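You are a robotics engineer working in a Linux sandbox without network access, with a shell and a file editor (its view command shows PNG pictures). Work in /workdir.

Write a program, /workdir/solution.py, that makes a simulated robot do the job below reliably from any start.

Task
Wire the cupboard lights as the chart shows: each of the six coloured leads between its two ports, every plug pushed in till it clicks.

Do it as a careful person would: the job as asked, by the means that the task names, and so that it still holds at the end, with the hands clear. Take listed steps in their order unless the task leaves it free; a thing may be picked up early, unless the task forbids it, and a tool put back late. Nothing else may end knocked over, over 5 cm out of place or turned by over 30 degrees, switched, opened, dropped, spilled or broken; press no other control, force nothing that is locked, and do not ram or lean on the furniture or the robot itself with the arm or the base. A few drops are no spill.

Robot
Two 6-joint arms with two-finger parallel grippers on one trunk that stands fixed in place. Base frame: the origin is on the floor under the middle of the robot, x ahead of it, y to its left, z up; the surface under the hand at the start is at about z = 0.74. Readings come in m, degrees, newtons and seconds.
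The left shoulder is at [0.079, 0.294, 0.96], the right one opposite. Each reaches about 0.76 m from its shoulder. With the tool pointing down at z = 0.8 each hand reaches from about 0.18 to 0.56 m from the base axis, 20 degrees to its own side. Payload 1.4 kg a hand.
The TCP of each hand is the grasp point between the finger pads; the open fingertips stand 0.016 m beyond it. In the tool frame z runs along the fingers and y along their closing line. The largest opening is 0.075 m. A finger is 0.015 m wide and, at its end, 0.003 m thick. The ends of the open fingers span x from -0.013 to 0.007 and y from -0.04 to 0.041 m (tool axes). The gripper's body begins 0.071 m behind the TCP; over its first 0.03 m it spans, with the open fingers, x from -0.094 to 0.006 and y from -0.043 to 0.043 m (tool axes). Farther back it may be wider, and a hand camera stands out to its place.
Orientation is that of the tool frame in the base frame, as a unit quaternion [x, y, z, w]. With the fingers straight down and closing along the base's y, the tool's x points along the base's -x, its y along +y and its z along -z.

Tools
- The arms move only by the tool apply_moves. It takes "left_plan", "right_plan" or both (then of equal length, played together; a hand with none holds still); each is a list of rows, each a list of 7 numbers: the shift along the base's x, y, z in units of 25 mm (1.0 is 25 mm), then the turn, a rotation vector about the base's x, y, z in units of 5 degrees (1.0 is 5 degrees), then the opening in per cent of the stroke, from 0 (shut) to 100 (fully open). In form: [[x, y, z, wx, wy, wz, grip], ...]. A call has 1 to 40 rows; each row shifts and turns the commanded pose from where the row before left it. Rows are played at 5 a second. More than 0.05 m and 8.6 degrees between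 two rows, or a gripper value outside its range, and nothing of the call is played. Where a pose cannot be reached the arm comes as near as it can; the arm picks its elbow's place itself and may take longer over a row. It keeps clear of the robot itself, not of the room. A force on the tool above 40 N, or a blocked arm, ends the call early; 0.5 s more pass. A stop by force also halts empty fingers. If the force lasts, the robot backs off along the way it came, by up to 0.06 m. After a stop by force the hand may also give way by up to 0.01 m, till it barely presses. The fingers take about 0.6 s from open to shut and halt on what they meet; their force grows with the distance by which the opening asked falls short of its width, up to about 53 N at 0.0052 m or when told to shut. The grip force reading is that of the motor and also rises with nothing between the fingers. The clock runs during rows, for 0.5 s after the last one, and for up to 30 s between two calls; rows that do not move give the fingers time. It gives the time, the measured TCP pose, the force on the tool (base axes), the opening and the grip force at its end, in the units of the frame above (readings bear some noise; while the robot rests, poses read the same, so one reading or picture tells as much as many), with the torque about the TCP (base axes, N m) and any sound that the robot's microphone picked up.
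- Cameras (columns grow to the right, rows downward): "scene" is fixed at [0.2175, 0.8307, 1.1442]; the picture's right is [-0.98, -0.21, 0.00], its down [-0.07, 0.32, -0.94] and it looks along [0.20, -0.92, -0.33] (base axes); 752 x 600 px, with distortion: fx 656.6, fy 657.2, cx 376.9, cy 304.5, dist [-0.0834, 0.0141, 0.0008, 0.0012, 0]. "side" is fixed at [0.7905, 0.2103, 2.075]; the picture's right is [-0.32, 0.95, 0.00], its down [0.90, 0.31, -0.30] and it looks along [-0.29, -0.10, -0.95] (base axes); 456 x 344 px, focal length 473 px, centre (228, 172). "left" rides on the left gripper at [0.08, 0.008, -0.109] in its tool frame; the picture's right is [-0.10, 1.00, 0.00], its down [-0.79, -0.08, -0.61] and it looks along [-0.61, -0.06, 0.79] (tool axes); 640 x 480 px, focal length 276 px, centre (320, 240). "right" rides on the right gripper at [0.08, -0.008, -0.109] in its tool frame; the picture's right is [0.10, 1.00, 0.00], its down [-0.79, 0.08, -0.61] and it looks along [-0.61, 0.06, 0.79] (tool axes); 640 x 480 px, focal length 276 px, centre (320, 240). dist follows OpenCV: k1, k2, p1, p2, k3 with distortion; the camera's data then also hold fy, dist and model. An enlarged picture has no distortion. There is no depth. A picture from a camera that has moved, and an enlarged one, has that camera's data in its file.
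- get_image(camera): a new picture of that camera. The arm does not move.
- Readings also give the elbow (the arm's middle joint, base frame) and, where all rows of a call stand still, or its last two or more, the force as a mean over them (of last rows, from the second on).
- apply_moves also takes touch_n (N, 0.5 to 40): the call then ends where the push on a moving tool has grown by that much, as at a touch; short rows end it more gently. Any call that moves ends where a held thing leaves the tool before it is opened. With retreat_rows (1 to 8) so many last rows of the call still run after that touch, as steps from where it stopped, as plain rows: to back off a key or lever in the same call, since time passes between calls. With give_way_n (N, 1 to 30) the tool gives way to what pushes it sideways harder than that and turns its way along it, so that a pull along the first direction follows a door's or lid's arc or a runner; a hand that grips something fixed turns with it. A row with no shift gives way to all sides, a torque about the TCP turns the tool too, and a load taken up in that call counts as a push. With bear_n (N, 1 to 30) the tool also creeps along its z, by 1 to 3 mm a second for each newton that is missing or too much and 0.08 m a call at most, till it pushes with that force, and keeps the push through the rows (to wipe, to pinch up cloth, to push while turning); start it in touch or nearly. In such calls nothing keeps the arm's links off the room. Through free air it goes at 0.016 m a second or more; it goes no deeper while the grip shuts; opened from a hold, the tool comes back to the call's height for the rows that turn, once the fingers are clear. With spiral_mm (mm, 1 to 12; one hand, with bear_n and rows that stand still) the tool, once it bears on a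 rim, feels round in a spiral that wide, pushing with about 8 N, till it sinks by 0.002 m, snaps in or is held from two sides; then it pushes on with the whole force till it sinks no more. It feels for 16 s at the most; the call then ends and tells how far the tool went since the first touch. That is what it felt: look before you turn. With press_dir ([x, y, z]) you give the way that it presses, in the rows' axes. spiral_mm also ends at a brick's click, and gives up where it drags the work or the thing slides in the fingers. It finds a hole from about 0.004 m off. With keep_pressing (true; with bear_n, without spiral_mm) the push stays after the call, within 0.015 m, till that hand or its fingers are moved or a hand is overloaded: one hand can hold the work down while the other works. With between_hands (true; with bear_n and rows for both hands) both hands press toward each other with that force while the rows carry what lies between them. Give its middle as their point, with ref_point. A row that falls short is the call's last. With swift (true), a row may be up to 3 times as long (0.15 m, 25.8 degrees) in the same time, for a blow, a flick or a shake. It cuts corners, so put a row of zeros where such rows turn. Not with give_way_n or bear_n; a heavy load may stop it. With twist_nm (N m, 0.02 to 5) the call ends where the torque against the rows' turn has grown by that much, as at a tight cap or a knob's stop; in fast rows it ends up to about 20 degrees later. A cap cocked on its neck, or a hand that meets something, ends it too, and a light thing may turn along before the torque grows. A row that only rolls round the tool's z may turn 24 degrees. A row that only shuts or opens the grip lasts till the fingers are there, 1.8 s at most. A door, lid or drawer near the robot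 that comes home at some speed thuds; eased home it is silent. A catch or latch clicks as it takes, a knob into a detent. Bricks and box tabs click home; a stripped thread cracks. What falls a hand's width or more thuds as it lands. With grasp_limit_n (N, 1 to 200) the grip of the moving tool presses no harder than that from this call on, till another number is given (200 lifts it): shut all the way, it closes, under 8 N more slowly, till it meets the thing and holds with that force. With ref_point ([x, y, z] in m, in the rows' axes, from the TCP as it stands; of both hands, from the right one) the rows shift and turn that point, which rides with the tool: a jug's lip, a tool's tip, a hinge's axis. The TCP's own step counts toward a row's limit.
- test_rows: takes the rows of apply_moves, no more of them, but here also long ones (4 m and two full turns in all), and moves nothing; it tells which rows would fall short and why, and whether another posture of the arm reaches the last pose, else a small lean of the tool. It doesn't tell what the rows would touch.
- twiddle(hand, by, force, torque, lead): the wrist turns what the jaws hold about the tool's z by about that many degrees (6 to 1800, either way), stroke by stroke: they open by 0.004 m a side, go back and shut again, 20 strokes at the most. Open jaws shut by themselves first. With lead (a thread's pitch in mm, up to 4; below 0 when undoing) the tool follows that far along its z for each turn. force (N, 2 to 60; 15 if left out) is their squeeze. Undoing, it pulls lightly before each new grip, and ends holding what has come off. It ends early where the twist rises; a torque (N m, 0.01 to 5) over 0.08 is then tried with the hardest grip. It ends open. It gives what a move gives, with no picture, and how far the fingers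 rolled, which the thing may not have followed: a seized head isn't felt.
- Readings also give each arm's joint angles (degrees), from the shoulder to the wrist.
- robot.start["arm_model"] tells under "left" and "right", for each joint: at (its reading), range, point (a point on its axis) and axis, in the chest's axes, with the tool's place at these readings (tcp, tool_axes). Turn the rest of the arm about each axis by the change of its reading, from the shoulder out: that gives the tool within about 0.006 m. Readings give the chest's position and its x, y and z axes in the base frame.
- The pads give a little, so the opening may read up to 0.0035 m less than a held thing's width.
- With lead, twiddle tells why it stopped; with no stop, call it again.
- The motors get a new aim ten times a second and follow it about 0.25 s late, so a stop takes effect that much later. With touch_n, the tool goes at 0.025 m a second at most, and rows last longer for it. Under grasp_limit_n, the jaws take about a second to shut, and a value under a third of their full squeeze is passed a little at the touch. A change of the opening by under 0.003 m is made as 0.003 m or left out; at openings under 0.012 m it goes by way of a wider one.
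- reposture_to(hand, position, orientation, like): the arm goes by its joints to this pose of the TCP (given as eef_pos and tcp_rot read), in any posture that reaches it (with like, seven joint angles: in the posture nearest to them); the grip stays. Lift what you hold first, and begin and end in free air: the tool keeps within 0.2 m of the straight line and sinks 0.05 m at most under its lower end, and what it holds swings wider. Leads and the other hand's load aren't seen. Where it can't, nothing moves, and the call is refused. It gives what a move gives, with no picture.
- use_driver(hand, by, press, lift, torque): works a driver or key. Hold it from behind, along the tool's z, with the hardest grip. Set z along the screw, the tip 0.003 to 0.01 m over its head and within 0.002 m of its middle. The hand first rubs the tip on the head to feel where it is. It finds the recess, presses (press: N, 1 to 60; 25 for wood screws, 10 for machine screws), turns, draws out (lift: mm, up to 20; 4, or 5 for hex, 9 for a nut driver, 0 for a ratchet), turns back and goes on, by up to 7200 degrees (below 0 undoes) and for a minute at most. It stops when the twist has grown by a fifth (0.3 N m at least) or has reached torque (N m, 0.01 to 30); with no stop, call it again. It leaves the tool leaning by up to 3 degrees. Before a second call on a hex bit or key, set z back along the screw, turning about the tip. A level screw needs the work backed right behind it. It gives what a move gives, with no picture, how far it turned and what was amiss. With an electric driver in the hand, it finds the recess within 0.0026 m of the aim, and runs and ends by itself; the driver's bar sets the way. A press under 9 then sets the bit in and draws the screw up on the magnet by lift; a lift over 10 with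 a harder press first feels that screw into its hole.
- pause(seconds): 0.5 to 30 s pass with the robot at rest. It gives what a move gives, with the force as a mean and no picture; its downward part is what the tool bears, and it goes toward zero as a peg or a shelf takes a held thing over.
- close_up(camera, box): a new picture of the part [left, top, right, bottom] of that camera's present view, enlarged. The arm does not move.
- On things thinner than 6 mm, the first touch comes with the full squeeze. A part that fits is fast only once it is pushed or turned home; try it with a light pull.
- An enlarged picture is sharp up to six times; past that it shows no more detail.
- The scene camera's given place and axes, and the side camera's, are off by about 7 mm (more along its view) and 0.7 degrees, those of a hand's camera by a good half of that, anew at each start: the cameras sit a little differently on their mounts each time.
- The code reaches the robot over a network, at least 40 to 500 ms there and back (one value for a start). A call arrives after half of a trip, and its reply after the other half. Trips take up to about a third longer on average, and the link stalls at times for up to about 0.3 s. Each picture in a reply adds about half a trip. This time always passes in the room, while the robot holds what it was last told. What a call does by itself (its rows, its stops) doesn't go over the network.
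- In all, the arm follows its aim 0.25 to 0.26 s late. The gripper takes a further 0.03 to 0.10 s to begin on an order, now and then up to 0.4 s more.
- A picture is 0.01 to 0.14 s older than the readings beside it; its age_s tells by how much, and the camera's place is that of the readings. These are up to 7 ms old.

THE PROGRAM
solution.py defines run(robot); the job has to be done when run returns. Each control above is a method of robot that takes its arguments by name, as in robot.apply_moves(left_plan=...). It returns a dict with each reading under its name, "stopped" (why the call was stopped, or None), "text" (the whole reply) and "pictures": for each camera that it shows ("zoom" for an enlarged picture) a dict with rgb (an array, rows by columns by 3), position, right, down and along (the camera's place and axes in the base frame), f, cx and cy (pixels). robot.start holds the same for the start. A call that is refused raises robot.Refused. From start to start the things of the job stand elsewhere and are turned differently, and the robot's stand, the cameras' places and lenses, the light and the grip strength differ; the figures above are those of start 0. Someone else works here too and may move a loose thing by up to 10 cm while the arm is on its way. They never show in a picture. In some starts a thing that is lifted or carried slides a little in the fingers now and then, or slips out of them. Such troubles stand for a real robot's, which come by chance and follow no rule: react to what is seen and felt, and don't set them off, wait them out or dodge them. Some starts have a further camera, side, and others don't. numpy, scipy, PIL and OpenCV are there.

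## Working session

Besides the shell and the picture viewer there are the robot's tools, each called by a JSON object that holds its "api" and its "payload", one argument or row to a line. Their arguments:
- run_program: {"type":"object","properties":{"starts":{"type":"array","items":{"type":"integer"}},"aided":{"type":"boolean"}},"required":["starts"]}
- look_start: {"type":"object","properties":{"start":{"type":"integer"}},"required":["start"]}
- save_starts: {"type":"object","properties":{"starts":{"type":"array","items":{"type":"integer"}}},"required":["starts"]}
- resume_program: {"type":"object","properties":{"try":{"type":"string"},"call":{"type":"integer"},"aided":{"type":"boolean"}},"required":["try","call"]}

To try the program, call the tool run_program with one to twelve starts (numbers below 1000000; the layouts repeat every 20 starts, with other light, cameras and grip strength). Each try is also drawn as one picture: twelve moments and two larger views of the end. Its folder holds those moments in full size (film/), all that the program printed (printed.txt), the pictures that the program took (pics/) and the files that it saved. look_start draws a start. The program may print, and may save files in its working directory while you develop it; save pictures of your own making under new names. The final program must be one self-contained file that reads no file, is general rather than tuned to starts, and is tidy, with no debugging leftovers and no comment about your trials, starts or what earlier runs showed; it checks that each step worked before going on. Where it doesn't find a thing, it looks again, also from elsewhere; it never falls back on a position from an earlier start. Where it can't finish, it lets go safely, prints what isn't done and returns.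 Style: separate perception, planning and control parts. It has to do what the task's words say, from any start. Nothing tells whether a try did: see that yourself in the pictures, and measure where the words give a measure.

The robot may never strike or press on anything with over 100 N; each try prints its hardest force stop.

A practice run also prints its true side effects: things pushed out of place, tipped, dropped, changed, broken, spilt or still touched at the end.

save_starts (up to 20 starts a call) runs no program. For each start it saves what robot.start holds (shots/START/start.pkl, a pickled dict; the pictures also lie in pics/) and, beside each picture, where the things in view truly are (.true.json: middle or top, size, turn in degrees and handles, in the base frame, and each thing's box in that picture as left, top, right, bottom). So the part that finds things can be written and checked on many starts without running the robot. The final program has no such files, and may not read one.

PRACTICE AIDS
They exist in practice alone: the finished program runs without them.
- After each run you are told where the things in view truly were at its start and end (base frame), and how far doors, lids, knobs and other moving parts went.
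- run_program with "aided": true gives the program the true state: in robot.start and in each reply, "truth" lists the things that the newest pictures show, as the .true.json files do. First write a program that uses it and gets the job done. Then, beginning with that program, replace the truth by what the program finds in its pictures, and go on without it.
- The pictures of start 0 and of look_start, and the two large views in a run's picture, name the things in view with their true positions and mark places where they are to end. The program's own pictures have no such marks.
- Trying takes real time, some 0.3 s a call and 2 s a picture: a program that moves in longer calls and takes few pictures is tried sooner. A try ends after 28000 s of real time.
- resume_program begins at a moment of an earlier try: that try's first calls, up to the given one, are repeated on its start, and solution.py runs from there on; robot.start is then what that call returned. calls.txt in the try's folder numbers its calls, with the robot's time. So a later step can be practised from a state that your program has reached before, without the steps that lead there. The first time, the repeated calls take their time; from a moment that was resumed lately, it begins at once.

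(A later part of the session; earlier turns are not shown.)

View /workdir/v/m.png

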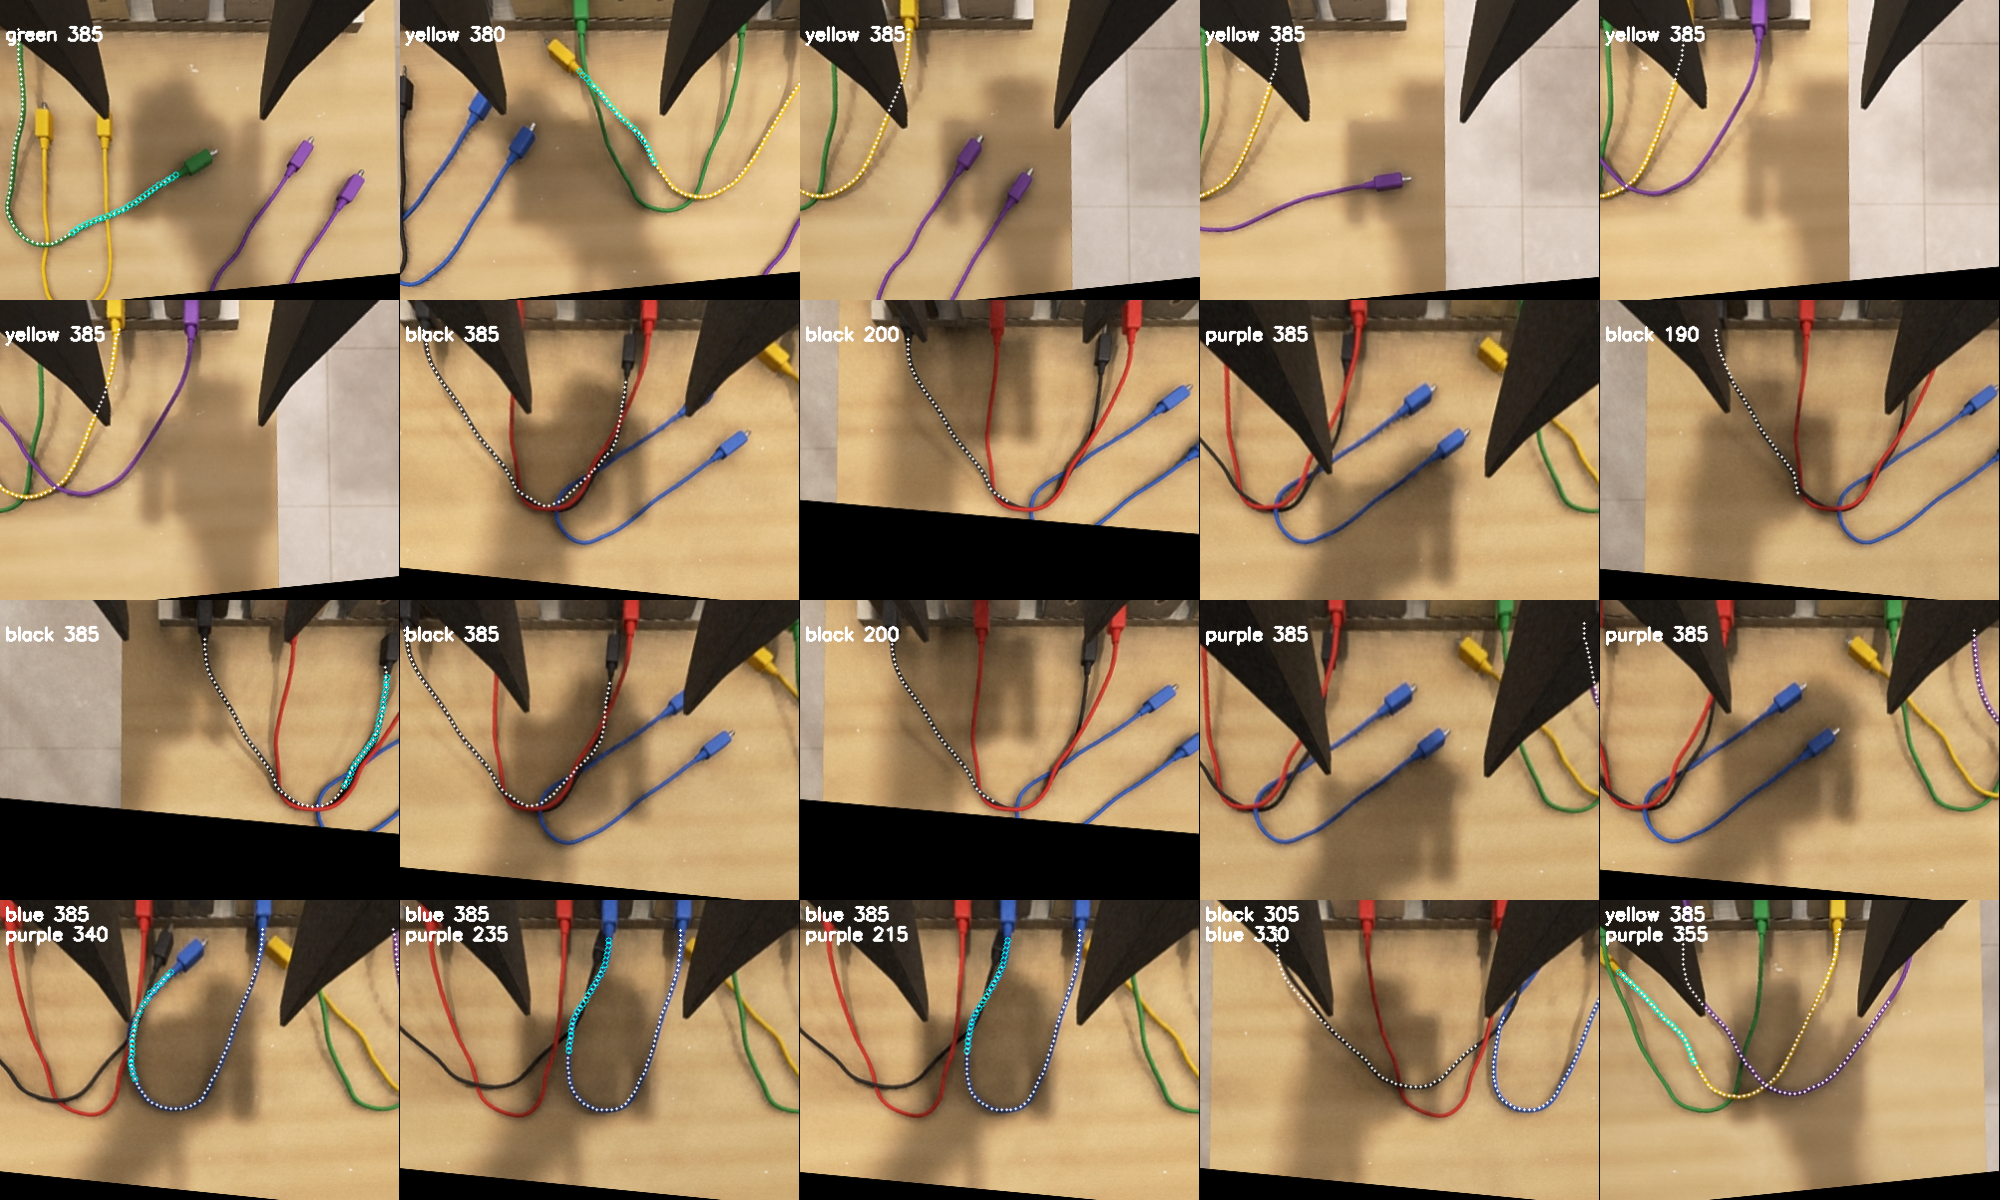

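```bash
cd /workdir && ls -la . src && wc -l src/*.py && cat build.sh && cat src/00_head.py src/10_*.py
```

```text
.:
total 232
drwxr-xr-x  9 agent agent  4096 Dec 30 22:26 .
drwxr-xr-x 22 root  root   4096 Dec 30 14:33 ..
drwxr-xr-x  2 agent agent  4096 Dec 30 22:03 __pycache__
-rw-r--r--  1 agent agent  1070 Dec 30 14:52 an1.py
-rw-r--r--  1 agent agent   854 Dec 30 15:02 an2.py
-rw-r--r--  1 agent agent  1388 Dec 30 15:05 an3.py
-rw-r--r--  1 agent agent   756 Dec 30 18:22 an8.py
-rw-r--r--  1 agent agent   590 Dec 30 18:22 an9.py
-rw-r--r--  1 agent agent  3681 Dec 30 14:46 ba.py
-rwxr-xr-x  1 agent agent   190 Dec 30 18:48 build.sh
-rw-r--r--  1 agent agent  1471 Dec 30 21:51 dev.py
-rw-r--r--  1 agent agent  4435 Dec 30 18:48 dev_tail.py
-rw-r--r--  1 agent agent  1971 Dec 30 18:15 exp_common.py
-rw-r--r--  1 agent agent  1032 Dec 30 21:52 fits.py
-rw-r--r--  1 agent agent  1207 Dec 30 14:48 geo.py
-rw-r--r--  1 agent agent  1801 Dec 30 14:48 geo2.py
-rw-r--r--  1 agent agent  2980 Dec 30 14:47 kin.py
-rw-r--r--  1 agent agent  1809 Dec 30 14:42 lib0.py
-rw-r--r--  1 agent agent   616 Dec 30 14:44 mont.py
-rw-r--r--  1 agent agent   613 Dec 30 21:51 overs.py
drwxr-xr-x  2 agent agent  4096 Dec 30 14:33 pics
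-rw-r--r--  1 agent agent   927 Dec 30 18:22 plot.py
drwxr-xr-x 21 agent agent  4096 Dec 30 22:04 runs
drwxr-xr-x 22 agent agent  4096 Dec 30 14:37 shots
-rw-r--r--  1 agent agent 61013 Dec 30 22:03 solution.py
drwxr-xr-x  2 agent agent  4096 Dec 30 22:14 src
drwxr-xr-x  3 agent agent  4096 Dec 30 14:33 start0
-rw-r--r--  1 agent agent   963 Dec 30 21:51 summ.py
-rw-r--r--  1 agent agent  1327 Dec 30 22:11 t_back.py
-rw-r--r--  1 agent agent   771 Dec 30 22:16 t_black.py
-rw-r--r--  1 agent agent  2093 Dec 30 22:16 t_black2.py
-rw-r--r--  1 agent agent  1380 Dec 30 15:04 t_cal.py
-rw-r--r--  1 agent agent  1112 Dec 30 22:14 t_cal2.py
-rw-r--r--  1 agent agent  1158 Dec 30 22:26 t_cord.py
-rw-r--r--  1 agent agent  1963 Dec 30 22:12 t_dims.py
-rw-r--r--  1 agent agent  1248 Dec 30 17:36 t_h.py
-rw-r--r--  1 agent agent   843 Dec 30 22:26 t_hand.py
-rw-r--r--  1 agent agent   471 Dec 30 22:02 t_id.py
-rw-r--r--  1 agent agent  1247 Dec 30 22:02 t_id2.py
-rw-r--r--  1 agent agent  3438 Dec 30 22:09 t_model.py
-rw-r--r--  1 agent agent  1711 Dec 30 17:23 t_plug.py
-rw-r--r--  1 agent agent  2376 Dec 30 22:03 tail_exp.py
drwxr-xr-x  2 agent agent  4096 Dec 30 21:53 v

src:
total 84
drwxr-xr-x 2 agent agent  4096 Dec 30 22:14 .
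drwxr-xr-x 9 agent agent  4096 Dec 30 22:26 ..
-rw-r--r-- 1 agent agent  2723 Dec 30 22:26 00_head.py
-rw-r--r-- 1 agent agent  5513 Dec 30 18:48 10_geometry.py
-rw-r--r-- 1 agent agent  5628 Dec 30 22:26 20_ports.py
-rw-r--r-- 1 agent agent 15239 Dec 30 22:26 30_plugs.py
-rw-r--r-- 1 agent agent  2113 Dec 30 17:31 35_fingers.py
-rw-r--r-- 1 agent agent  4936 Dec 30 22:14 40_calib.py
-rw-r--r-- 1 agent agent  3098 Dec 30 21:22 50_plan.py
-rw-r--r-- 1 agent agent  7018 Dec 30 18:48 60_control.py
-rw-r--r-- 1 agent agent  8568 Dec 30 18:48 65_skills.py
-rw-r--r-- 1 agent agent  3387 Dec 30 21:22 70_job.py
   49 src/00_head.py
  149 src/10_geometry.py
  112 src/20_ports.py
  295 src/30_plugs.py
   40 src/35_fingers.py
  102 src/40_calib.py
   66 src/50_plan.py
  143 src/60_control.py
  178 src/65_skills.py
   79 src/70_job.py
 1213 total
#!/bin/bash
cd /workdir
if [ "$1" = final ]; then cat src/[0-9]*.py > solution.py; else cat src/[0-9]*.py dev_tail.py > solution.py; fi
python -m py_compile solution.py && wc -l solution.py
"""Wire the cupboard lights: plug each of six leads into the two ports that the chart gives.

All work is done in the *board frame*: origin on the table under the first port, x into
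the devices, y to the left along their fronts, z up. Each arm is calibrated against the
row of ports, so that its hand camera and fingertips are known in that frame.

Parts: the kit and the hand, geometry, perception, calibration, planning, control, the job.
"""
import itertools
from dataclasses import dataclass

import cv2
import numpy as np
from scipy import ndimage
from scipy.spatial import ConvexHull
from scipy.spatial.transform import Rotation

# --------------------------------------------------------------------------------------
# The kit and the hand (metres, degrees)
# --------------------------------------------------------------------------------------
PORT_NAMES = ("SENSOR OUT", "DRIVER OUT", "DIMMER SENSOR", "DIMMER IN", "DIMMER OUT",
              "SPLITTER IN", "SPLITTER A", "SPLITTER B", "SPLITTER C",
              "SPOT A", "SPOT B", "SPOT C")
PORT_HEIGHT = 0.0355
PORTS = np.array([[0.0, -0.001 * s, PORT_HEIGHT]
                  for s in (0, 80, 160, 200, 240, 305, 349, 385, 421, 493, 561, 629)])
CHART = {"black": (0, 2), "red": (1, 3), "blue": (4, 5),
         "green": (6, 9), "yellow": (7, 10), "purple": (8, 11)}
LEAD_OF_PORT = {port: colour for colour, ports in CHART.items() for port in ports}
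HOLE_RADIUS = [0.002 if LEAD_OF_PORT[port] == "black" else 0.003 for port in range(len(PORTS))]
COLLAR_RADIUS = 0.0052
BASE_PLATE_X, BASE_PLATE_HEIGHT, DEVICE_HEIGHT = -0.013, 0.013, 0.065
TABLE_Z = 0.74
BOARD_GUESS = (0.52, 0.29, TABLE_Z)     # a board before the robot, in the base frame; where the search begins

STROKE = 0.075
FINGER_APEX = np.array([0.0045, 0.0017, 0.016])   # tool frame; y counts outward from the pad
FINGER_HULL = np.array([[0.005, 0.0, 0.016], [0.005, 0.003, 0.016], [0.0, 0.0, 0.016], [0.0, 0.003, 0.016],
                        [0.006, 0.0, -0.065], [0.006, 0.026, -0.06], [-0.06, 0.0, -0.065], [-0.06, 0.02, -0.065]])
HAND_BODY_DEPTH = -0.065  # in pictures, the hand's body fills everything behind this tool z

BODY_LENGTH, BODY_WIDTH, BODY_ROUNDING = 0.028, 0.0127, 0.0023
SLEEVE_LENGTH, SLEEVE_RADII = 0.010, (0.0043, 0.0028)
CORD_LENGTH, CORD_RADIUS = 0.36, 0.0018
PIN_LENGTH = {colour: 0.014 if colour == "black" else 0.010 for colour in CHART}
PIN_RADIUS = {colour: 0.00175 if colour == "black" else 0.00275 for colour in CHART}
# log(red / green) and log(blue / green) of each lead, less those of the table top
CHROMA = {"red": (0.96, 0.19), "blue": (-0.6, 0.87), "green": (-0.8, -0.26),
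          "purple": (0.36, 1.0), "yellow": (0.05, -0.93), "black": (-0.14, 0.3)}


# --------------------------------------------------------------------------------------
# Geometry
# --------------------------------------------------------------------------------------
def unit(v):
    return v / np.linalg.norm(v, axis=-1, keepdims=True)


def skew(v):
    """Cross-product matrices of one or more vectors."""
    return np.cross(np.eye(3), np.asarray(v)[..., None, :])


def turn(rotvec):
    return cv2.Rodrigues(np.asarray(rotvec, float))[0]


def rotvec_of(matrix):
    return Rotation.from_matrix(matrix).as_rotvec()


def heading(yaw, dip=0.0):
    """Axes whose x points along this yaw, and below the level by this dip."""
    return turn([0, 0, np.radians(yaw)]) @ turn([0, np.radians(dip), 0])


def tool_axes(yaw, pitch):
    """Tool axes with the fingers pitched forward from straight down, toward this yaw."""
    return heading(yaw, -pitch) @ np.diag([-1.0, 1.0, -1.0])


def steps_for(twist, step):
    """Into how many rows a motion must be cut."""
    return int(max(np.linalg.norm(twist[:3]) / step, np.linalg.norm(twist[3:]) / np.radians(7))) + 1


@dataclass
class Pose:
    R: np.ndarray
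    p: np.ndarray

    def __matmul__(self, other):
        return Pose(self.R @ other.R, self.R @ other.p + self.p)

    def __call__(self, points):
        return np.asarray(points) @ self.R.T + self.p

    def inverse(self):
        return Pose(self.R.T, -self.R.T @ self.p)

    def shifted(self, shift):
        return Pose(self.R, self.p + shift)

    def nudged(self, twist):
        """Shifted by twist[:3] and turned about its own origin by twist[3:]."""
        return Pose(turn(twist[3:]) @ self.R, self.p + twist[:3])

    def twist_to(self, other):
        return np.r_[other.p - self.p, rotvec_of(other.R @ self.R.T)]

    @property
    def yaw(self):
        return float(np.degrees(np.arctan2(self.R[1, 0], self.R[0, 0])))


class Chain:
    """Kinematics of one arm, in the base frame."""
    JOINTS = [0, 1, 3, 4, 5, 6]

    def __init__(self, start, side):
        model, chest = start["arm_model"][side], np.array(start["chest position"])
        self.home = np.radians(model["at"])[self.JOINTS]
        self.limits = np.radians(model["range"])[self.JOINTS]
        self.points = np.array(model["point"])[self.JOINTS] + chest
        self.axes = unit(np.array(model["axis"])[self.JOINTS])
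        self.tool = Pose(turn(rotvec_of(np.array(model["tool_axes"]).T)), model["tcp"] + chest)

    def forward(self, q):
        """The tool's pose and its Jacobian (shift over turn)."""
        link, axes, points = Pose(np.eye(3), np.zeros(3)), [], []
        for axis, point, angle in zip(self.axes, self.points, q - self.home):
            axes.append(link.R @ axis)
            points.append(link(point))
            rotation = turn(axis * angle)
            link = link @ Pose(rotation, point - rotation @ point)
        tool = link @ self.tool
        return tool, np.vstack([np.cross(axes, tool.p - np.array(points)).T, np.transpose(axes)])

    def inverse(self, pose, q):
        """The joint angles near q that come closest to a pose."""
        for _ in range(40):
            tool, jacobian = self.forward(q)
            step = np.linalg.solve(jacobian.T @ jacobian + 1e-6 * np.eye(6),
                                   jacobian.T @ tool.twist_to(pose))
            size = np.abs(step).max()
            q = q + step * min(1.0, 0.3 / max(size, 1e-9))
            if size < 1e-6:
                break
        return q

    def reaches(self, pose, q, margin=np.radians(3)):
        inside = np.all((q > self.limits[:, 0] + margin) & (q < self.limits[:, 1] - margin))
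        return bool(inside and np.abs(self.forward(q)[0].twist_to(pose)).max() < 1e-3)


@dataclass
class View:
    """A hand camera's picture, the joint readings beside it, and the camera's pose."""
    rgb: np.ndarray
    f: float
    centre: np.ndarray
    q: np.ndarray
    pose: Pose

    def project(self, points):
        local = (points - self.pose.p) @ self.pose.R
        return local[..., :2] / np.maximum(local[..., 2:], 1e-3) * self.f + self.centre

    def rays(self, pixels):
        flat = (pixels - self.centre) / self.f
        return np.concatenate([flat, np.ones_like(flat[..., :1])], -1) @ self.pose.R.T

    def on_plane(self, pixels, axis, level):
        """Where the pixels' rays meet the plane on which this coordinate has this level."""
        rays = self.rays(pixels)
        return self.pose.p + rays * ((level - self.pose.p[axis]) / rays[..., axis])[..., None]

    def covers(self, pixels, margin=0):
        size = np.array(self.rgb.shape[1::-1])
        return np.all((pixels > margin) & (pixels < size - margin), axis=-1)

    def pixel_jacobian(self, points):
        """How the points' pixels change with a nudge of the camera's pose."""
        offset = points - self.pose.p
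        local = offset @ self.pose.R
        lens = np.zeros((len(points), 2, 3))
        lens[:, 0, 0] = lens[:, 1, 1] = self.f / local[:, 2]
        lens[:, :, 2] = -self.f * local[:, :2] / local[:, 2:] ** 2
        lens = lens @ self.pose.R.T
        return np.concatenate([-lens, lens @ skew(offset)], axis=2).reshape(-1, 6)


def sample(image, pixels, outside=None):
    """An image's values at a 2-D array of pixel positions."""
    at = (pixels - 0.5).astype(np.float32)
    if outside is None:
        return cv2.remap(image, at, None, cv2.INTER_LINEAR, borderMode=cv2.BORDER_REPLICATE)
    return cv2.remap(image, at, None, cv2.INTER_LINEAR, borderValue=(outside,) * 4)
```

```bash
cd /workdir && cat src/20_ports.py src/30_plugs.py
```

```text
# --------------------------------------------------------------------------------------
# Perception: ports
# --------------------------------------------------------------------------------------
FACE_STEP = 0.0004      # size of a pixel in pictures rectified onto the devices' fronts
PORT_PATCH = 17         # half width of a port's patch, in such pixels
PATCH_RADII = FACE_STEP * np.hypot(*np.mgrid[-PORT_PATCH:PORT_PATCH + 1, -PORT_PATCH:PORT_PATCH + 1])


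def log_grey(rgb):
    return np.log(cv2.cvtColor(rgb, cv2.COLOR_RGB2GRAY).astype(np.float32) + 8)


def face_points(centre, half_y, half_z):
    """A grid on the devices' front plane, as the robot faces it."""
    rows, columns = np.mgrid[-half_z:half_z + 1, -half_y:half_y + 1]
    return centre - FACE_STEP * np.stack([0 * rows, columns, rows], -1)


def port_response(face, hole_radius):
    """By how much a collar is brighter than the hole in it, at each pixel."""
    weight = np.clip((COLLAR_RADIUS - PATCH_RADII) / 0.0008 + 0.5, 0, 1)
    kernel = np.clip((PATCH_RADII - hole_radius) / 0.0008 + 0.5, 0, 1)
    kernel = (kernel - np.average(kernel, weights=weight)) * weight
    return cv2.filter2D(face, -1, (2 * kernel / np.abs(kernel).sum()).astype(np.float32))


def roundness(face, row, column, radius):
    """The share of a patch's contrast that is the same in all directions."""
    patch = cv2.getRectSubPix(face, PATCH_RADII.shape, (float(column), float(row)))
    inside = PATCH_RADII < radius
    values, ring = patch[inside], np.round(PATCH_RADII[inside] / FACE_STEP).astype(int)
    profile = np.bincount(ring, values) / np.bincount(ring)
    return 1 - np.var(values - profile[ring]) / (np.var(values) + 1e-6)


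def peak_near(response, row, column, reach):
    """The sub-pixel place and height of the highest peak within reach, if there is one."""
    window = response[row - reach:row + reach + 1, column - reach:column + reach + 1]
    r, c = np.unravel_index(window.argmax(), window.shape)
    if min(r, c) == 0 or max(r, c) == 2 * reach:
        return None
    shift = [0.5 * (a - b) / min(a - 2 * window[r, c] + b, -1e-9)
             for a, b in ((window[r - 1, c], window[r + 1, c]), (window[r, c - 1], window[r, c + 1]))]
    return row - reach + r + shift[0], column - reach + c + shift[1], window[r, c]


def track_ports(view, ports, doubt):
    """The pixels of those of these empty ports that show within `doubt` of where expected."""
    grey = log_grey(view.rgb)
    reach = int(doubt / FACE_STEP)
    half = reach + PORT_PATCH + 1
    found = {}
    for port in ports:
        sight = PORTS[port] - view.pose.p
        scale = view.f * unit(sight)[0] / np.linalg.norm(sight)
        if scale < 420 or not view.covers(view.project(PORTS[port]), 0.007 * scale):
            continue
        face = sample(grey, view.project(face_points(PORTS[port], half, half)))
        peak = peak_near(port_response(face, HOLE_RADIUS[port]), half, half, reach)
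        if peak and peak[2] > 0.2 and roundness(face, peak[0], peak[1], 0.0048) > 0.72:
            found[port] = view.project(PORTS[port] - FACE_STEP * np.array([0, peak[1] - half, peak[0] - half]))
    return found


def port_candidates(view, depth):
    """Pixels of everything that looks like a port, if the board's front is at about this x."""
    pixels = view.project(face_points(np.array([depth, view.pose.p[1], PORT_HEIGHT]), 900, 170))
    face = sample(log_grey(view.rgb), pixels)
    response = np.maximum(port_response(face, 0.002), port_response(face, 0.003))
    peaks = (response == ndimage.maximum_filter(response, 15)) & (response > 0.2) & view.covers(pixels, 6)
    rated = [(roundness(face, r, c, 0.0062), r, c) for r, c in zip(*np.nonzero(peaks))]
    return np.array([pixels[r, c] for rating, r, c in sorted(rated, reverse=True)[:30] if rating > 0.55])


def match_row(view, depth):
    """The candidates that best fit the spacing of the row of ports: a score and {port: pixel}."""
    pixels = port_candidates(view, depth)
    best_score, best = 0.0, {}
    if len(pixels) < 5:
        return best_score, best
    rays, along = unit(view.rays(pixels)), -PORTS[:, 1]
    rows = set()
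    for a, b in itertools.combinations(rays, 2):
        row = np.abs(rays @ unit(np.cross(a, b))) < 2.0 / view.f
        if row.sum() >= 5:
            rows.add(tuple(np.flatnonzero(row)))
    for row, yaw in itertools.product(map(np.array, rows), np.arange(-30, 30.1, 1.0)):
        local = rays[row] @ heading(yaw)
        spread = -local[:, 1] / local[:, 0]
        i, j = np.nonzero(spread[None] > spread[:, None] + 0.25)
        k, m = np.triu_indices(len(along), 2)
        distance = (along[m] - along[k])[None] / (spread[j] - spread[i])[:, None]
        offset = along[k][None] - distance * spread[i][:, None]
        sensible = np.abs(distance + view.pose.p[0] - depth) < 0.07
        if not sensible.any():
            continue
        placed = distance[sensible][:, None] * spread + offset[sensible][:, None]
        misses = np.abs(placed[:, :, None] - along)
        scores = np.exp(-(misses.min(1) / 0.002) ** 2).sum(1)
        if scores.max() > best_score:
            best_score, miss = scores.max(), misses[scores.argmax()]
            best = {port: pixels[row[miss[:, port].argmin()]]
                    for port in range(len(along)) if miss[:, port].min() < 0.003}
    return best_score, best


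def identify_ports(view):
    """Pick the row of ports out of a picture, knowing its place only roughly."""
    score, ports = max((match_row(view, depth) for depth in (-0.05, 0.0, 0.05)), key=lambda match: match[0])
    return ports if score > 6.2 else {}


# --------------------------------------------------------------------------------------
# Perception: leads and plugs
# A plug's frame has its origin in the middle of the body and its x along the pin.
# --------------------------------------------------------------------------------------
def circle(x, radius, count=16):
    angles = np.arange(count) * 2 * np.pi / count
    return np.c_[np.full(count, x), radius * np.cos(angles), radius * np.sin(angles)]


def rounded_box(size, radius):
    directions = unit(np.array([d for d in itertools.product((0, 1), repeat=3) if any(d)], float))
    corner = np.array(size) / 2 - radius + radius * directions
    return np.vstack([corner * signs for signs in itertools.product((-1, 1), repeat=3)])


BODY_POINTS = rounded_box((BODY_LENGTH, BODY_WIDTH, BODY_WIDTH), BODY_ROUNDING)
SLEEVE_END = -BODY_LENGTH / 2 - SLEEVE_LENGTH
SLEEVE_POINTS = np.vstack([circle(-BODY_LENGTH / 2, SLEEVE_RADII[0]), circle(SLEEVE_END, SLEEVE_RADII[1])])
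TAIL_POINTS = np.vstack([circle(SLEEVE_END, CORD_RADIUS), circle(SLEEVE_END - 0.012, CORD_RADIUS)])


def pin_tip(colour):
    return np.array([BODY_LENGTH / 2 + PIN_LENGTH[colour], 0.0, 0.0])


def lying_plug(x, y, yaw):
    return Pose(heading(yaw), np.array([x, y, BODY_WIDTH / 2]))


def plug_at(port, colour, tip_offset):
    """A plug that points into a port, its pin's tip this far from the port's mouth."""
    return Pose(np.eye(3), PORTS[port] + tip_offset - pin_tip(colour))


def seated_plug(port):
    return Pose(np.eye(3), PORTS[port] - [BODY_LENGTH / 2, 0, 0])


def fill_hull(image, pixels, value=1):
    hull = cv2.convexHull(np.round(np.clip(pixels - 0.5, -5e4, 5e4) * 16).astype(np.int32))
    cv2.fillConvexPoly(image, hull, value, shift=4)


def hand_mask(view, tool, gap, margin):
    """The pixels that the hand itself takes up, widened by a margin in metres."""
    mask = np.zeros(view.rgb.shape[:2], np.uint8)
    for side in (-1, 1):
        fill_hull(mask, view.project(tool((FINGER_HULL + [0, gap / 2, 0]) * [1, side, 1])))
    body = itertools.product((0.006, -0.09), (-0.075, 0.075), (HAND_BODY_DEPTH, -0.085))
    fill_hull(mask, view.project(tool(list(body))))
    return cv2.distanceTransform(1 - mask, cv2.DIST_L2, 3) <= margin * view.f / 0.14


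def plug_mask(view, plugs, margin):
    """The pixels that these plugs take up, widened by a margin in pixels."""
    mask = np.zeros(view.rgb.shape[:2], np.uint8)
    for plug, part in itertools.product(plugs, (BODY_POINTS, SLEEVE_POINTS)):
        fill_hull(mask, view.project(plug(part)))
    return cv2.distanceTransform(1 - mask, cv2.DIST_L2, 3) <= margin


def ramp(values, zero, one):
    return np.clip((values - zero) / (one - zero), 0, 1)


def shade_and_chroma(rgb):
    logs = np.log(rgb.astype(np.float32) + 4)
    return np.stack([logs.mean(-1), logs[..., 0] - logs[..., 1], logs[..., 2] - logs[..., 1]], -1)


def table_colour(view, hidden):
    """Shade and chroma of the lit table top in front of the board, or None if it is hidden."""
    x, y = np.meshgrid(np.arange(-0.25, -0.01, 0.002), np.arange(-0.65, 0.02, 0.002))
    pixels = view.project(np.stack([x, y, 0 * x], -1))
    seen = view.covers(pixels) & (sample(hidden.astype(np.uint8), pixels) == 0)
    colours = shade_and_chroma(sample(view.rgb, pixels))[seen]
    wooden = colours[(np.abs(colours[:, 1] - 0.2) < 0.22) & (np.abs(colours[:, 2] + 0.38) < 0.28)]
    if len(wooden) < 40:
        return None
    return np.r_[np.percentile(wooden[:, 0], 70), np.median(wooden[:, 1:], axis=0)]


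def colour_shares(rgb, table):
    """For each lead, how much of its colour each pixel has, from 0 to 1."""
    relative = shade_and_chroma(rgb) - table.astype(np.float32)
    shade, chroma = relative[..., 0], relative[..., 1:]
    strength = np.linalg.norm(chroma, axis=-1)
    shares = {}
    for colour, nominal in CHROMA.items():
        size = float(np.hypot(*nominal))
        along = chroma @ (np.float32(nominal) / size)
        if colour == "black":       # a shadow is dark too, but keeps the wood's hue
            greyness = np.clip(cv2.GaussianBlur(along, (0, 0), 0.8), -0.15, 0.3)
            shares[colour] = (ramp(2.6 * greyness - shade, 0.8, 1.3) * ramp(strength, 0.62, 0.47)
                              * ramp(shade, -0.3, -0.6))
        else:
            shares[colour] = (ramp(along / (strength + 1e-6), 0.87, 0.93) * ramp(along / size, 0.2, 0.65)
                              * ramp(shade, -2.2, -1.8))
    coloured = np.max([share for colour, share in shares.items() if colour != "black"], axis=0)
    shares["black"] *= 1 - ndimage.maximum_filter(cv2.GaussianBlur(coloured, (0, 0), 0.7), 3)
    return shares


class TableMap:
    """What one picture shows of the leads, as seen from above."""
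    STEP = 0.001
    ORIGIN = np.array([-0.46, -0.88])
    SHAPE = (470, 1130)
    LEVEL = 0.005
    CORD_STEP = 0.005

    def __init__(self, view, hidden, table):
        self.view = view
        points = self.point(*np.indices(self.SHAPE))
        pixels = view.project(points)
        self.seen = view.covers(pixels, 2) & (sample(hidden.astype(np.uint8), pixels) == 0)
        self.seen &= points[..., 0] < BASE_PLATE_X
        self.picture_shares = colour_shares(view.rgb, table)
        self.shares = {colour: sample(share, pixels) * self.seen for colour, share in self.picture_shares.items()}

    @classmethod
    def point(cls, row, column):
        return np.stack([cls.ORIGIN[0] + cls.STEP * row, cls.ORIGIN[1] + cls.STEP * column,
                         cls.LEVEL + 0.0 * row], -1)

    @classmethod
    def cell(cls, points):
        return (points[..., :2] - cls.ORIGIN) / cls.STEP

    @classmethod
    def at(cls, image, points):
        """A map's values at these points."""
        return sample(image, cls.cell(points)[None, :, ::-1] + 0.5)[0]

    def flat(self, points):
        """Where points above the table show in the map."""
        return self.view.on_plane(self.view.project(points), 2, self.LEVEL)

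    def clutter(self, colour):
        """How much of the other leads shows in each cell."""
        others = np.max([share for other, share in self.shares.items() if other != colour], axis=0)
        return cv2.GaussianBlur(others, (0, 0), 1.5)

    def cord(self, colour, plug, length):
        """Follow the cord from a plug's sleeve, also beneath others, for this length at most."""
        own = cv2.GaussianBlur(self.shares[colour], (0, 0), 1.2)
        gain = np.maximum(own - 0.4, 0.35 * np.maximum(ramp(self.clutter(colour), 0.0, 0.3), ~self.seen) - 0.4)
        gain = gain.astype(np.float32)
        start, ahead = self.flat(plug([[SLEEVE_END, 0, 0], [SLEEVE_END - 0.01, 0, 0]]))[:, :2]
        bends = np.radians(np.arange(-24, 25, 6))
        paths, bearings, scores = start[None, None], np.array([np.arctan2(*(ahead - start)[::-1])]), np.zeros(1)
        best_score, best = 0.0, paths[0]
        for _ in range(int(length / self.CORD_STEP)):
            parent = np.repeat(np.arange(len(paths)), len(bends))
            bend = np.tile(bends, len(paths))
            bearings = bearings[parent] + bend
            ends = paths[parent, -1] + self.CORD_STEP * np.c_[np.cos(bearings), np.sin(bearings)]
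            scores = scores[parent] + self.at(gain, ends) - 1.5 * bend ** 2
            order = np.argsort(-scores)
            states = np.round(np.c_[ends / 0.002, bearings / 0.2])[order]
            kept = order[np.sort(np.unique(states, axis=0, return_index=True)[1])[:300]]
            paths = np.concatenate([paths[parent[kept]], ends[kept, None]], axis=1)
            bearings, scores = bearings[kept], scores[kept]
            if scores[0] > best_score:
                best_score, best = scores[0], paths[0]
        return best

    def plugs(self, colour):
        """Plugs of this colour that lie on the table, as (rating, pose), the best first."""
        share = self.shares[colour]
        disc = cv2.getStructuringElement(cv2.MORPH_ELLIPSE, (13, 13)).astype(np.float32)
        solid = cv2.GaussianBlur(cv2.filter2D(share, -1, disc / disc.sum()), (0, 0), 3)
        wide = cv2.blur(share, (41, 41))
        peaks = (solid == ndimage.maximum_filter(solid, 13)) & (solid > 0.5) & (wide < 0.6)
        cells = sorted(zip(*np.nonzero(peaks)), key=lambda cell: wide[cell] - solid[cell])[:14]
        found = []
        for rating, pose in sorted((self._match(share, *cell) for cell in cells), key=lambda m: -m[0]):
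            if all(np.linalg.norm(pose.p - other.p) > 0.013 for _, other in found):
                found.append((rating, pose))
        return found

    def _match(self, share, row, column, half=44, reach=8):
        """The lying plug near a cell whose outline best fits the colour there."""
        size = (2 * (half + reach) + 1,) * 2
        patch = cv2.getRectSubPix(share, size, (float(column), float(row)))
        seen = cv2.getRectSubPix(self.seen.astype(np.float32), size, (float(column), float(row)))
        centre = self.point(row, column)
        best = (-1.0, None)
        for yaw in range(-180, 180, 10):
            pose = lying_plug(centre[0], centre[1], yaw)
            inside, tail = np.zeros((2, 2 * half + 1, 2 * half + 1), np.uint8)
            for image, part in ((inside, BODY_POINTS), (inside, SLEEVE_POINTS), (tail, TAIL_POINTS)):
                cells = self.cell(self.flat(pose(part)))
                fill_hull(image, (cells - [row, column] + half + 0.5)[:, ::-1])
            around = (cv2.distanceTransform(1 - inside, cv2.DIST_L2, 3) < 5) & (inside == 0) & (tail == 0)
            inside = np.float32(inside | tail)
            rating = (cv2.matchTemplate(patch, inside / inside.sum(), cv2.TM_CCORR)
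                      - cv2.matchTemplate(patch + 0.3 * (1 - seen), np.float32(around / around.sum()), cv2.TM_CCORR))
            r, c = np.unravel_index(rating.argmax(), rating.shape)
            if rating[r, c] > best[0]:
                best = (float(rating[r, c]), pose.shifted(self.STEP * np.array([r - reach, c - reach, 0])))
        return best


def outline(view, pose, spacing):
    """Points on a plug's visible outline: their places in the plug, pixels and outward normals."""
    parts = [(points, view.project(pose(points))) for points in (BODY_POINTS, SLEEVE_POINTS, TAIL_POINTS)]
    orders = [cv2.convexHull(pixels.astype(np.float32), returnPoints=False).ravel() for _, pixels in parts]
    places, normals = [], []
    for index, (points, pixels) in enumerate(parts[:2]):
        order = orders[index]
        others = [parts[i][1][orders[i]].astype(np.float32) for i in range(3) if i != index]
        for a, b in zip(order, np.roll(order, -1)):
            edge = pixels[b] - pixels[a]
            count = int(round(np.linalg.norm(edge) / spacing))
            for share in (np.arange(count) + 0.5) / max(count, 1):
                normal = unit(np.array([edge[1], -edge[0]]))
                normal *= np.sign(normal @ (pixels[a] - pixels.mean(0)))
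                probe = pixels[a] + share * edge + spacing * normal
                if all(cv2.pointPolygonTest(other, tuple(map(float, probe)), True) < -spacing for other in others):
                    places.append(points[a] + share * (points[b] - points[a]))
                    normals.append(normal)
    places = np.array(places)
    return places, view.project(pose(places)), np.array(normals)


def edge_offsets(logs, share, pixels, normals, reach, width):
    """How far out along each normal the lead's colour ends, and how clear that edge is."""
    step = max(0.5, width / 4)
    span, count = int(round(width / step)), int(np.ceil(reach / step))
    offsets = np.arange(-count - span, count + span + 1) * step
    lines = pixels[:, None] + offsets[None, :, None] * normals[:, None]
    colours, own = sample(logs, lines), sample(share, lines, outside=np.nan)
    slope = np.r_[np.linspace(0.3, 1, span), 0, -np.linspace(1, 0.3, span)]
    contrast = np.linalg.norm(ndimage.correlate1d(colours, slope / np.abs(slope).sum() * 2, axis=1), axis=-1)
    flank = np.r_[np.ones(span), 0, -np.ones(span)] / span
    ending = np.nan_to_num(ndimage.correlate1d(own, flank, axis=1))
    clarity = (np.clip(ending, 0, 1) * np.sqrt(contrast))[:, span:-span]
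    best = clarity.argmax(1)
    rows = np.arange(len(pixels))
    a, b, c = (clarity[rows, np.clip(best + k, 0, 2 * count)] for k in (-1, 0, 1))
    fraction = 0.5 * (a - c) / np.minimum(a - 2 * b + c, -1e-6)
    clear = np.where((best > 0) & (best < 2 * count), np.clip((b - 0.12) / 0.25, 0, 1), 0)
    return (best - count + fraction) * step, clear


def fit_plug(view, share, prior, doubt, reaches=(0.004, 0.003, 0.002, 0.001, 0.001)):
    """Fit a plug's outline to a picture.

    `doubt` holds the prior's uncertainty along and about the plug's own axes. Returns the
    pose, and how much of the outline lies on an edge of the lead's colour at its worse end.
    """
    logs = np.log(view.rgb.astype(np.float32) + 8)
    scale = view.f / np.linalg.norm(prior.p - view.pose.p)
    pose, state = prior, np.zeros(6)
    for reach in reaches:
        places, pixels, normals = outline(view, pose, 0.001 * scale)
        offsets, clear = edge_offsets(logs, share, pixels, normals, reach * scale, max(1.5, 0.0007 * scale))
        by_point = -np.einsum("nk,nkj->nj", normals, view.pixel_jacobian(pose(places)).reshape(-1, 2, 6)[..., :3])
        by_point = by_point @ prior.R / scale
        jacobian = np.c_[by_point, np.cross(places @ (prior.R.T @ pose.R).T, by_point)]
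        step, tolerance = np.zeros(6), max(reach / 3, 0.5 / scale)
        for _ in range(4):
            miss = offsets / scale - jacobian @ step
            weight = clear / (1 + (miss / tolerance) ** 2) ** 2 / 0.0004 ** 2
            step = np.linalg.solve((jacobian.T * weight) @ jacobian + np.diag(doubt ** -2.0),
                                   jacobian.T @ (weight * offsets / scale) - state / doubt ** 2)
        state = state + step
        pose = prior @ Pose(turn(state[3:]), state[:3])
    on_edge = (clear > 0.3) & (np.abs(miss) < max(0.0006, 0.8 / scale))
    ends = (normals[:, 1] > 0.7, normals[:, 1] < -0.7)
    return pose, min(on_edge[end].sum() / max(end.sum(), 1) for end in ends)


def plug_in_hand(view, share, tool, gap, held):
    """How a plug sits in the fingers, which fix its sides, or None if it isn't made out."""
    share = share * ~(hand_mask(view, tool, gap, 0.0) & ~plug_mask(view, [tool @ held], 0))
    doubt = np.array([0.002, 0.0007, 0.002, 0.01, 0.1, 0.01])
    plug, support = fit_plug(view, share, tool @ held, doubt, (0.004, 0.002, 0.0015, 0.001, 0.001))
    if support < 0.35:
        return None
    if abs(held.twist_to(tool.inverse() @ plug)[4]) < np.radians(2.5):     # too little to be a slip
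        doubt[4] = 0.005
        plug, _ = fit_plug(view, share, tool @ held, doubt, (0.004, 0.002, 0.0015, 0.001, 0.001))
    return tool.inverse() @ plug


def plug_in_port(view, share, port):
    """The plug that sticks in a port, fully or not, or None."""
    doubt = np.array([0.003, 0.002, 0.001, 0.01, 0.02, 0.02])
    plug, support = max((fit_plug(view, share, seated_plug(port).shifted([-out, 0, 0]), doubt) for out in (0.0, 0.006)),
                        key=lambda fit: fit[1])
    return plug if support > 0.35 else None
```

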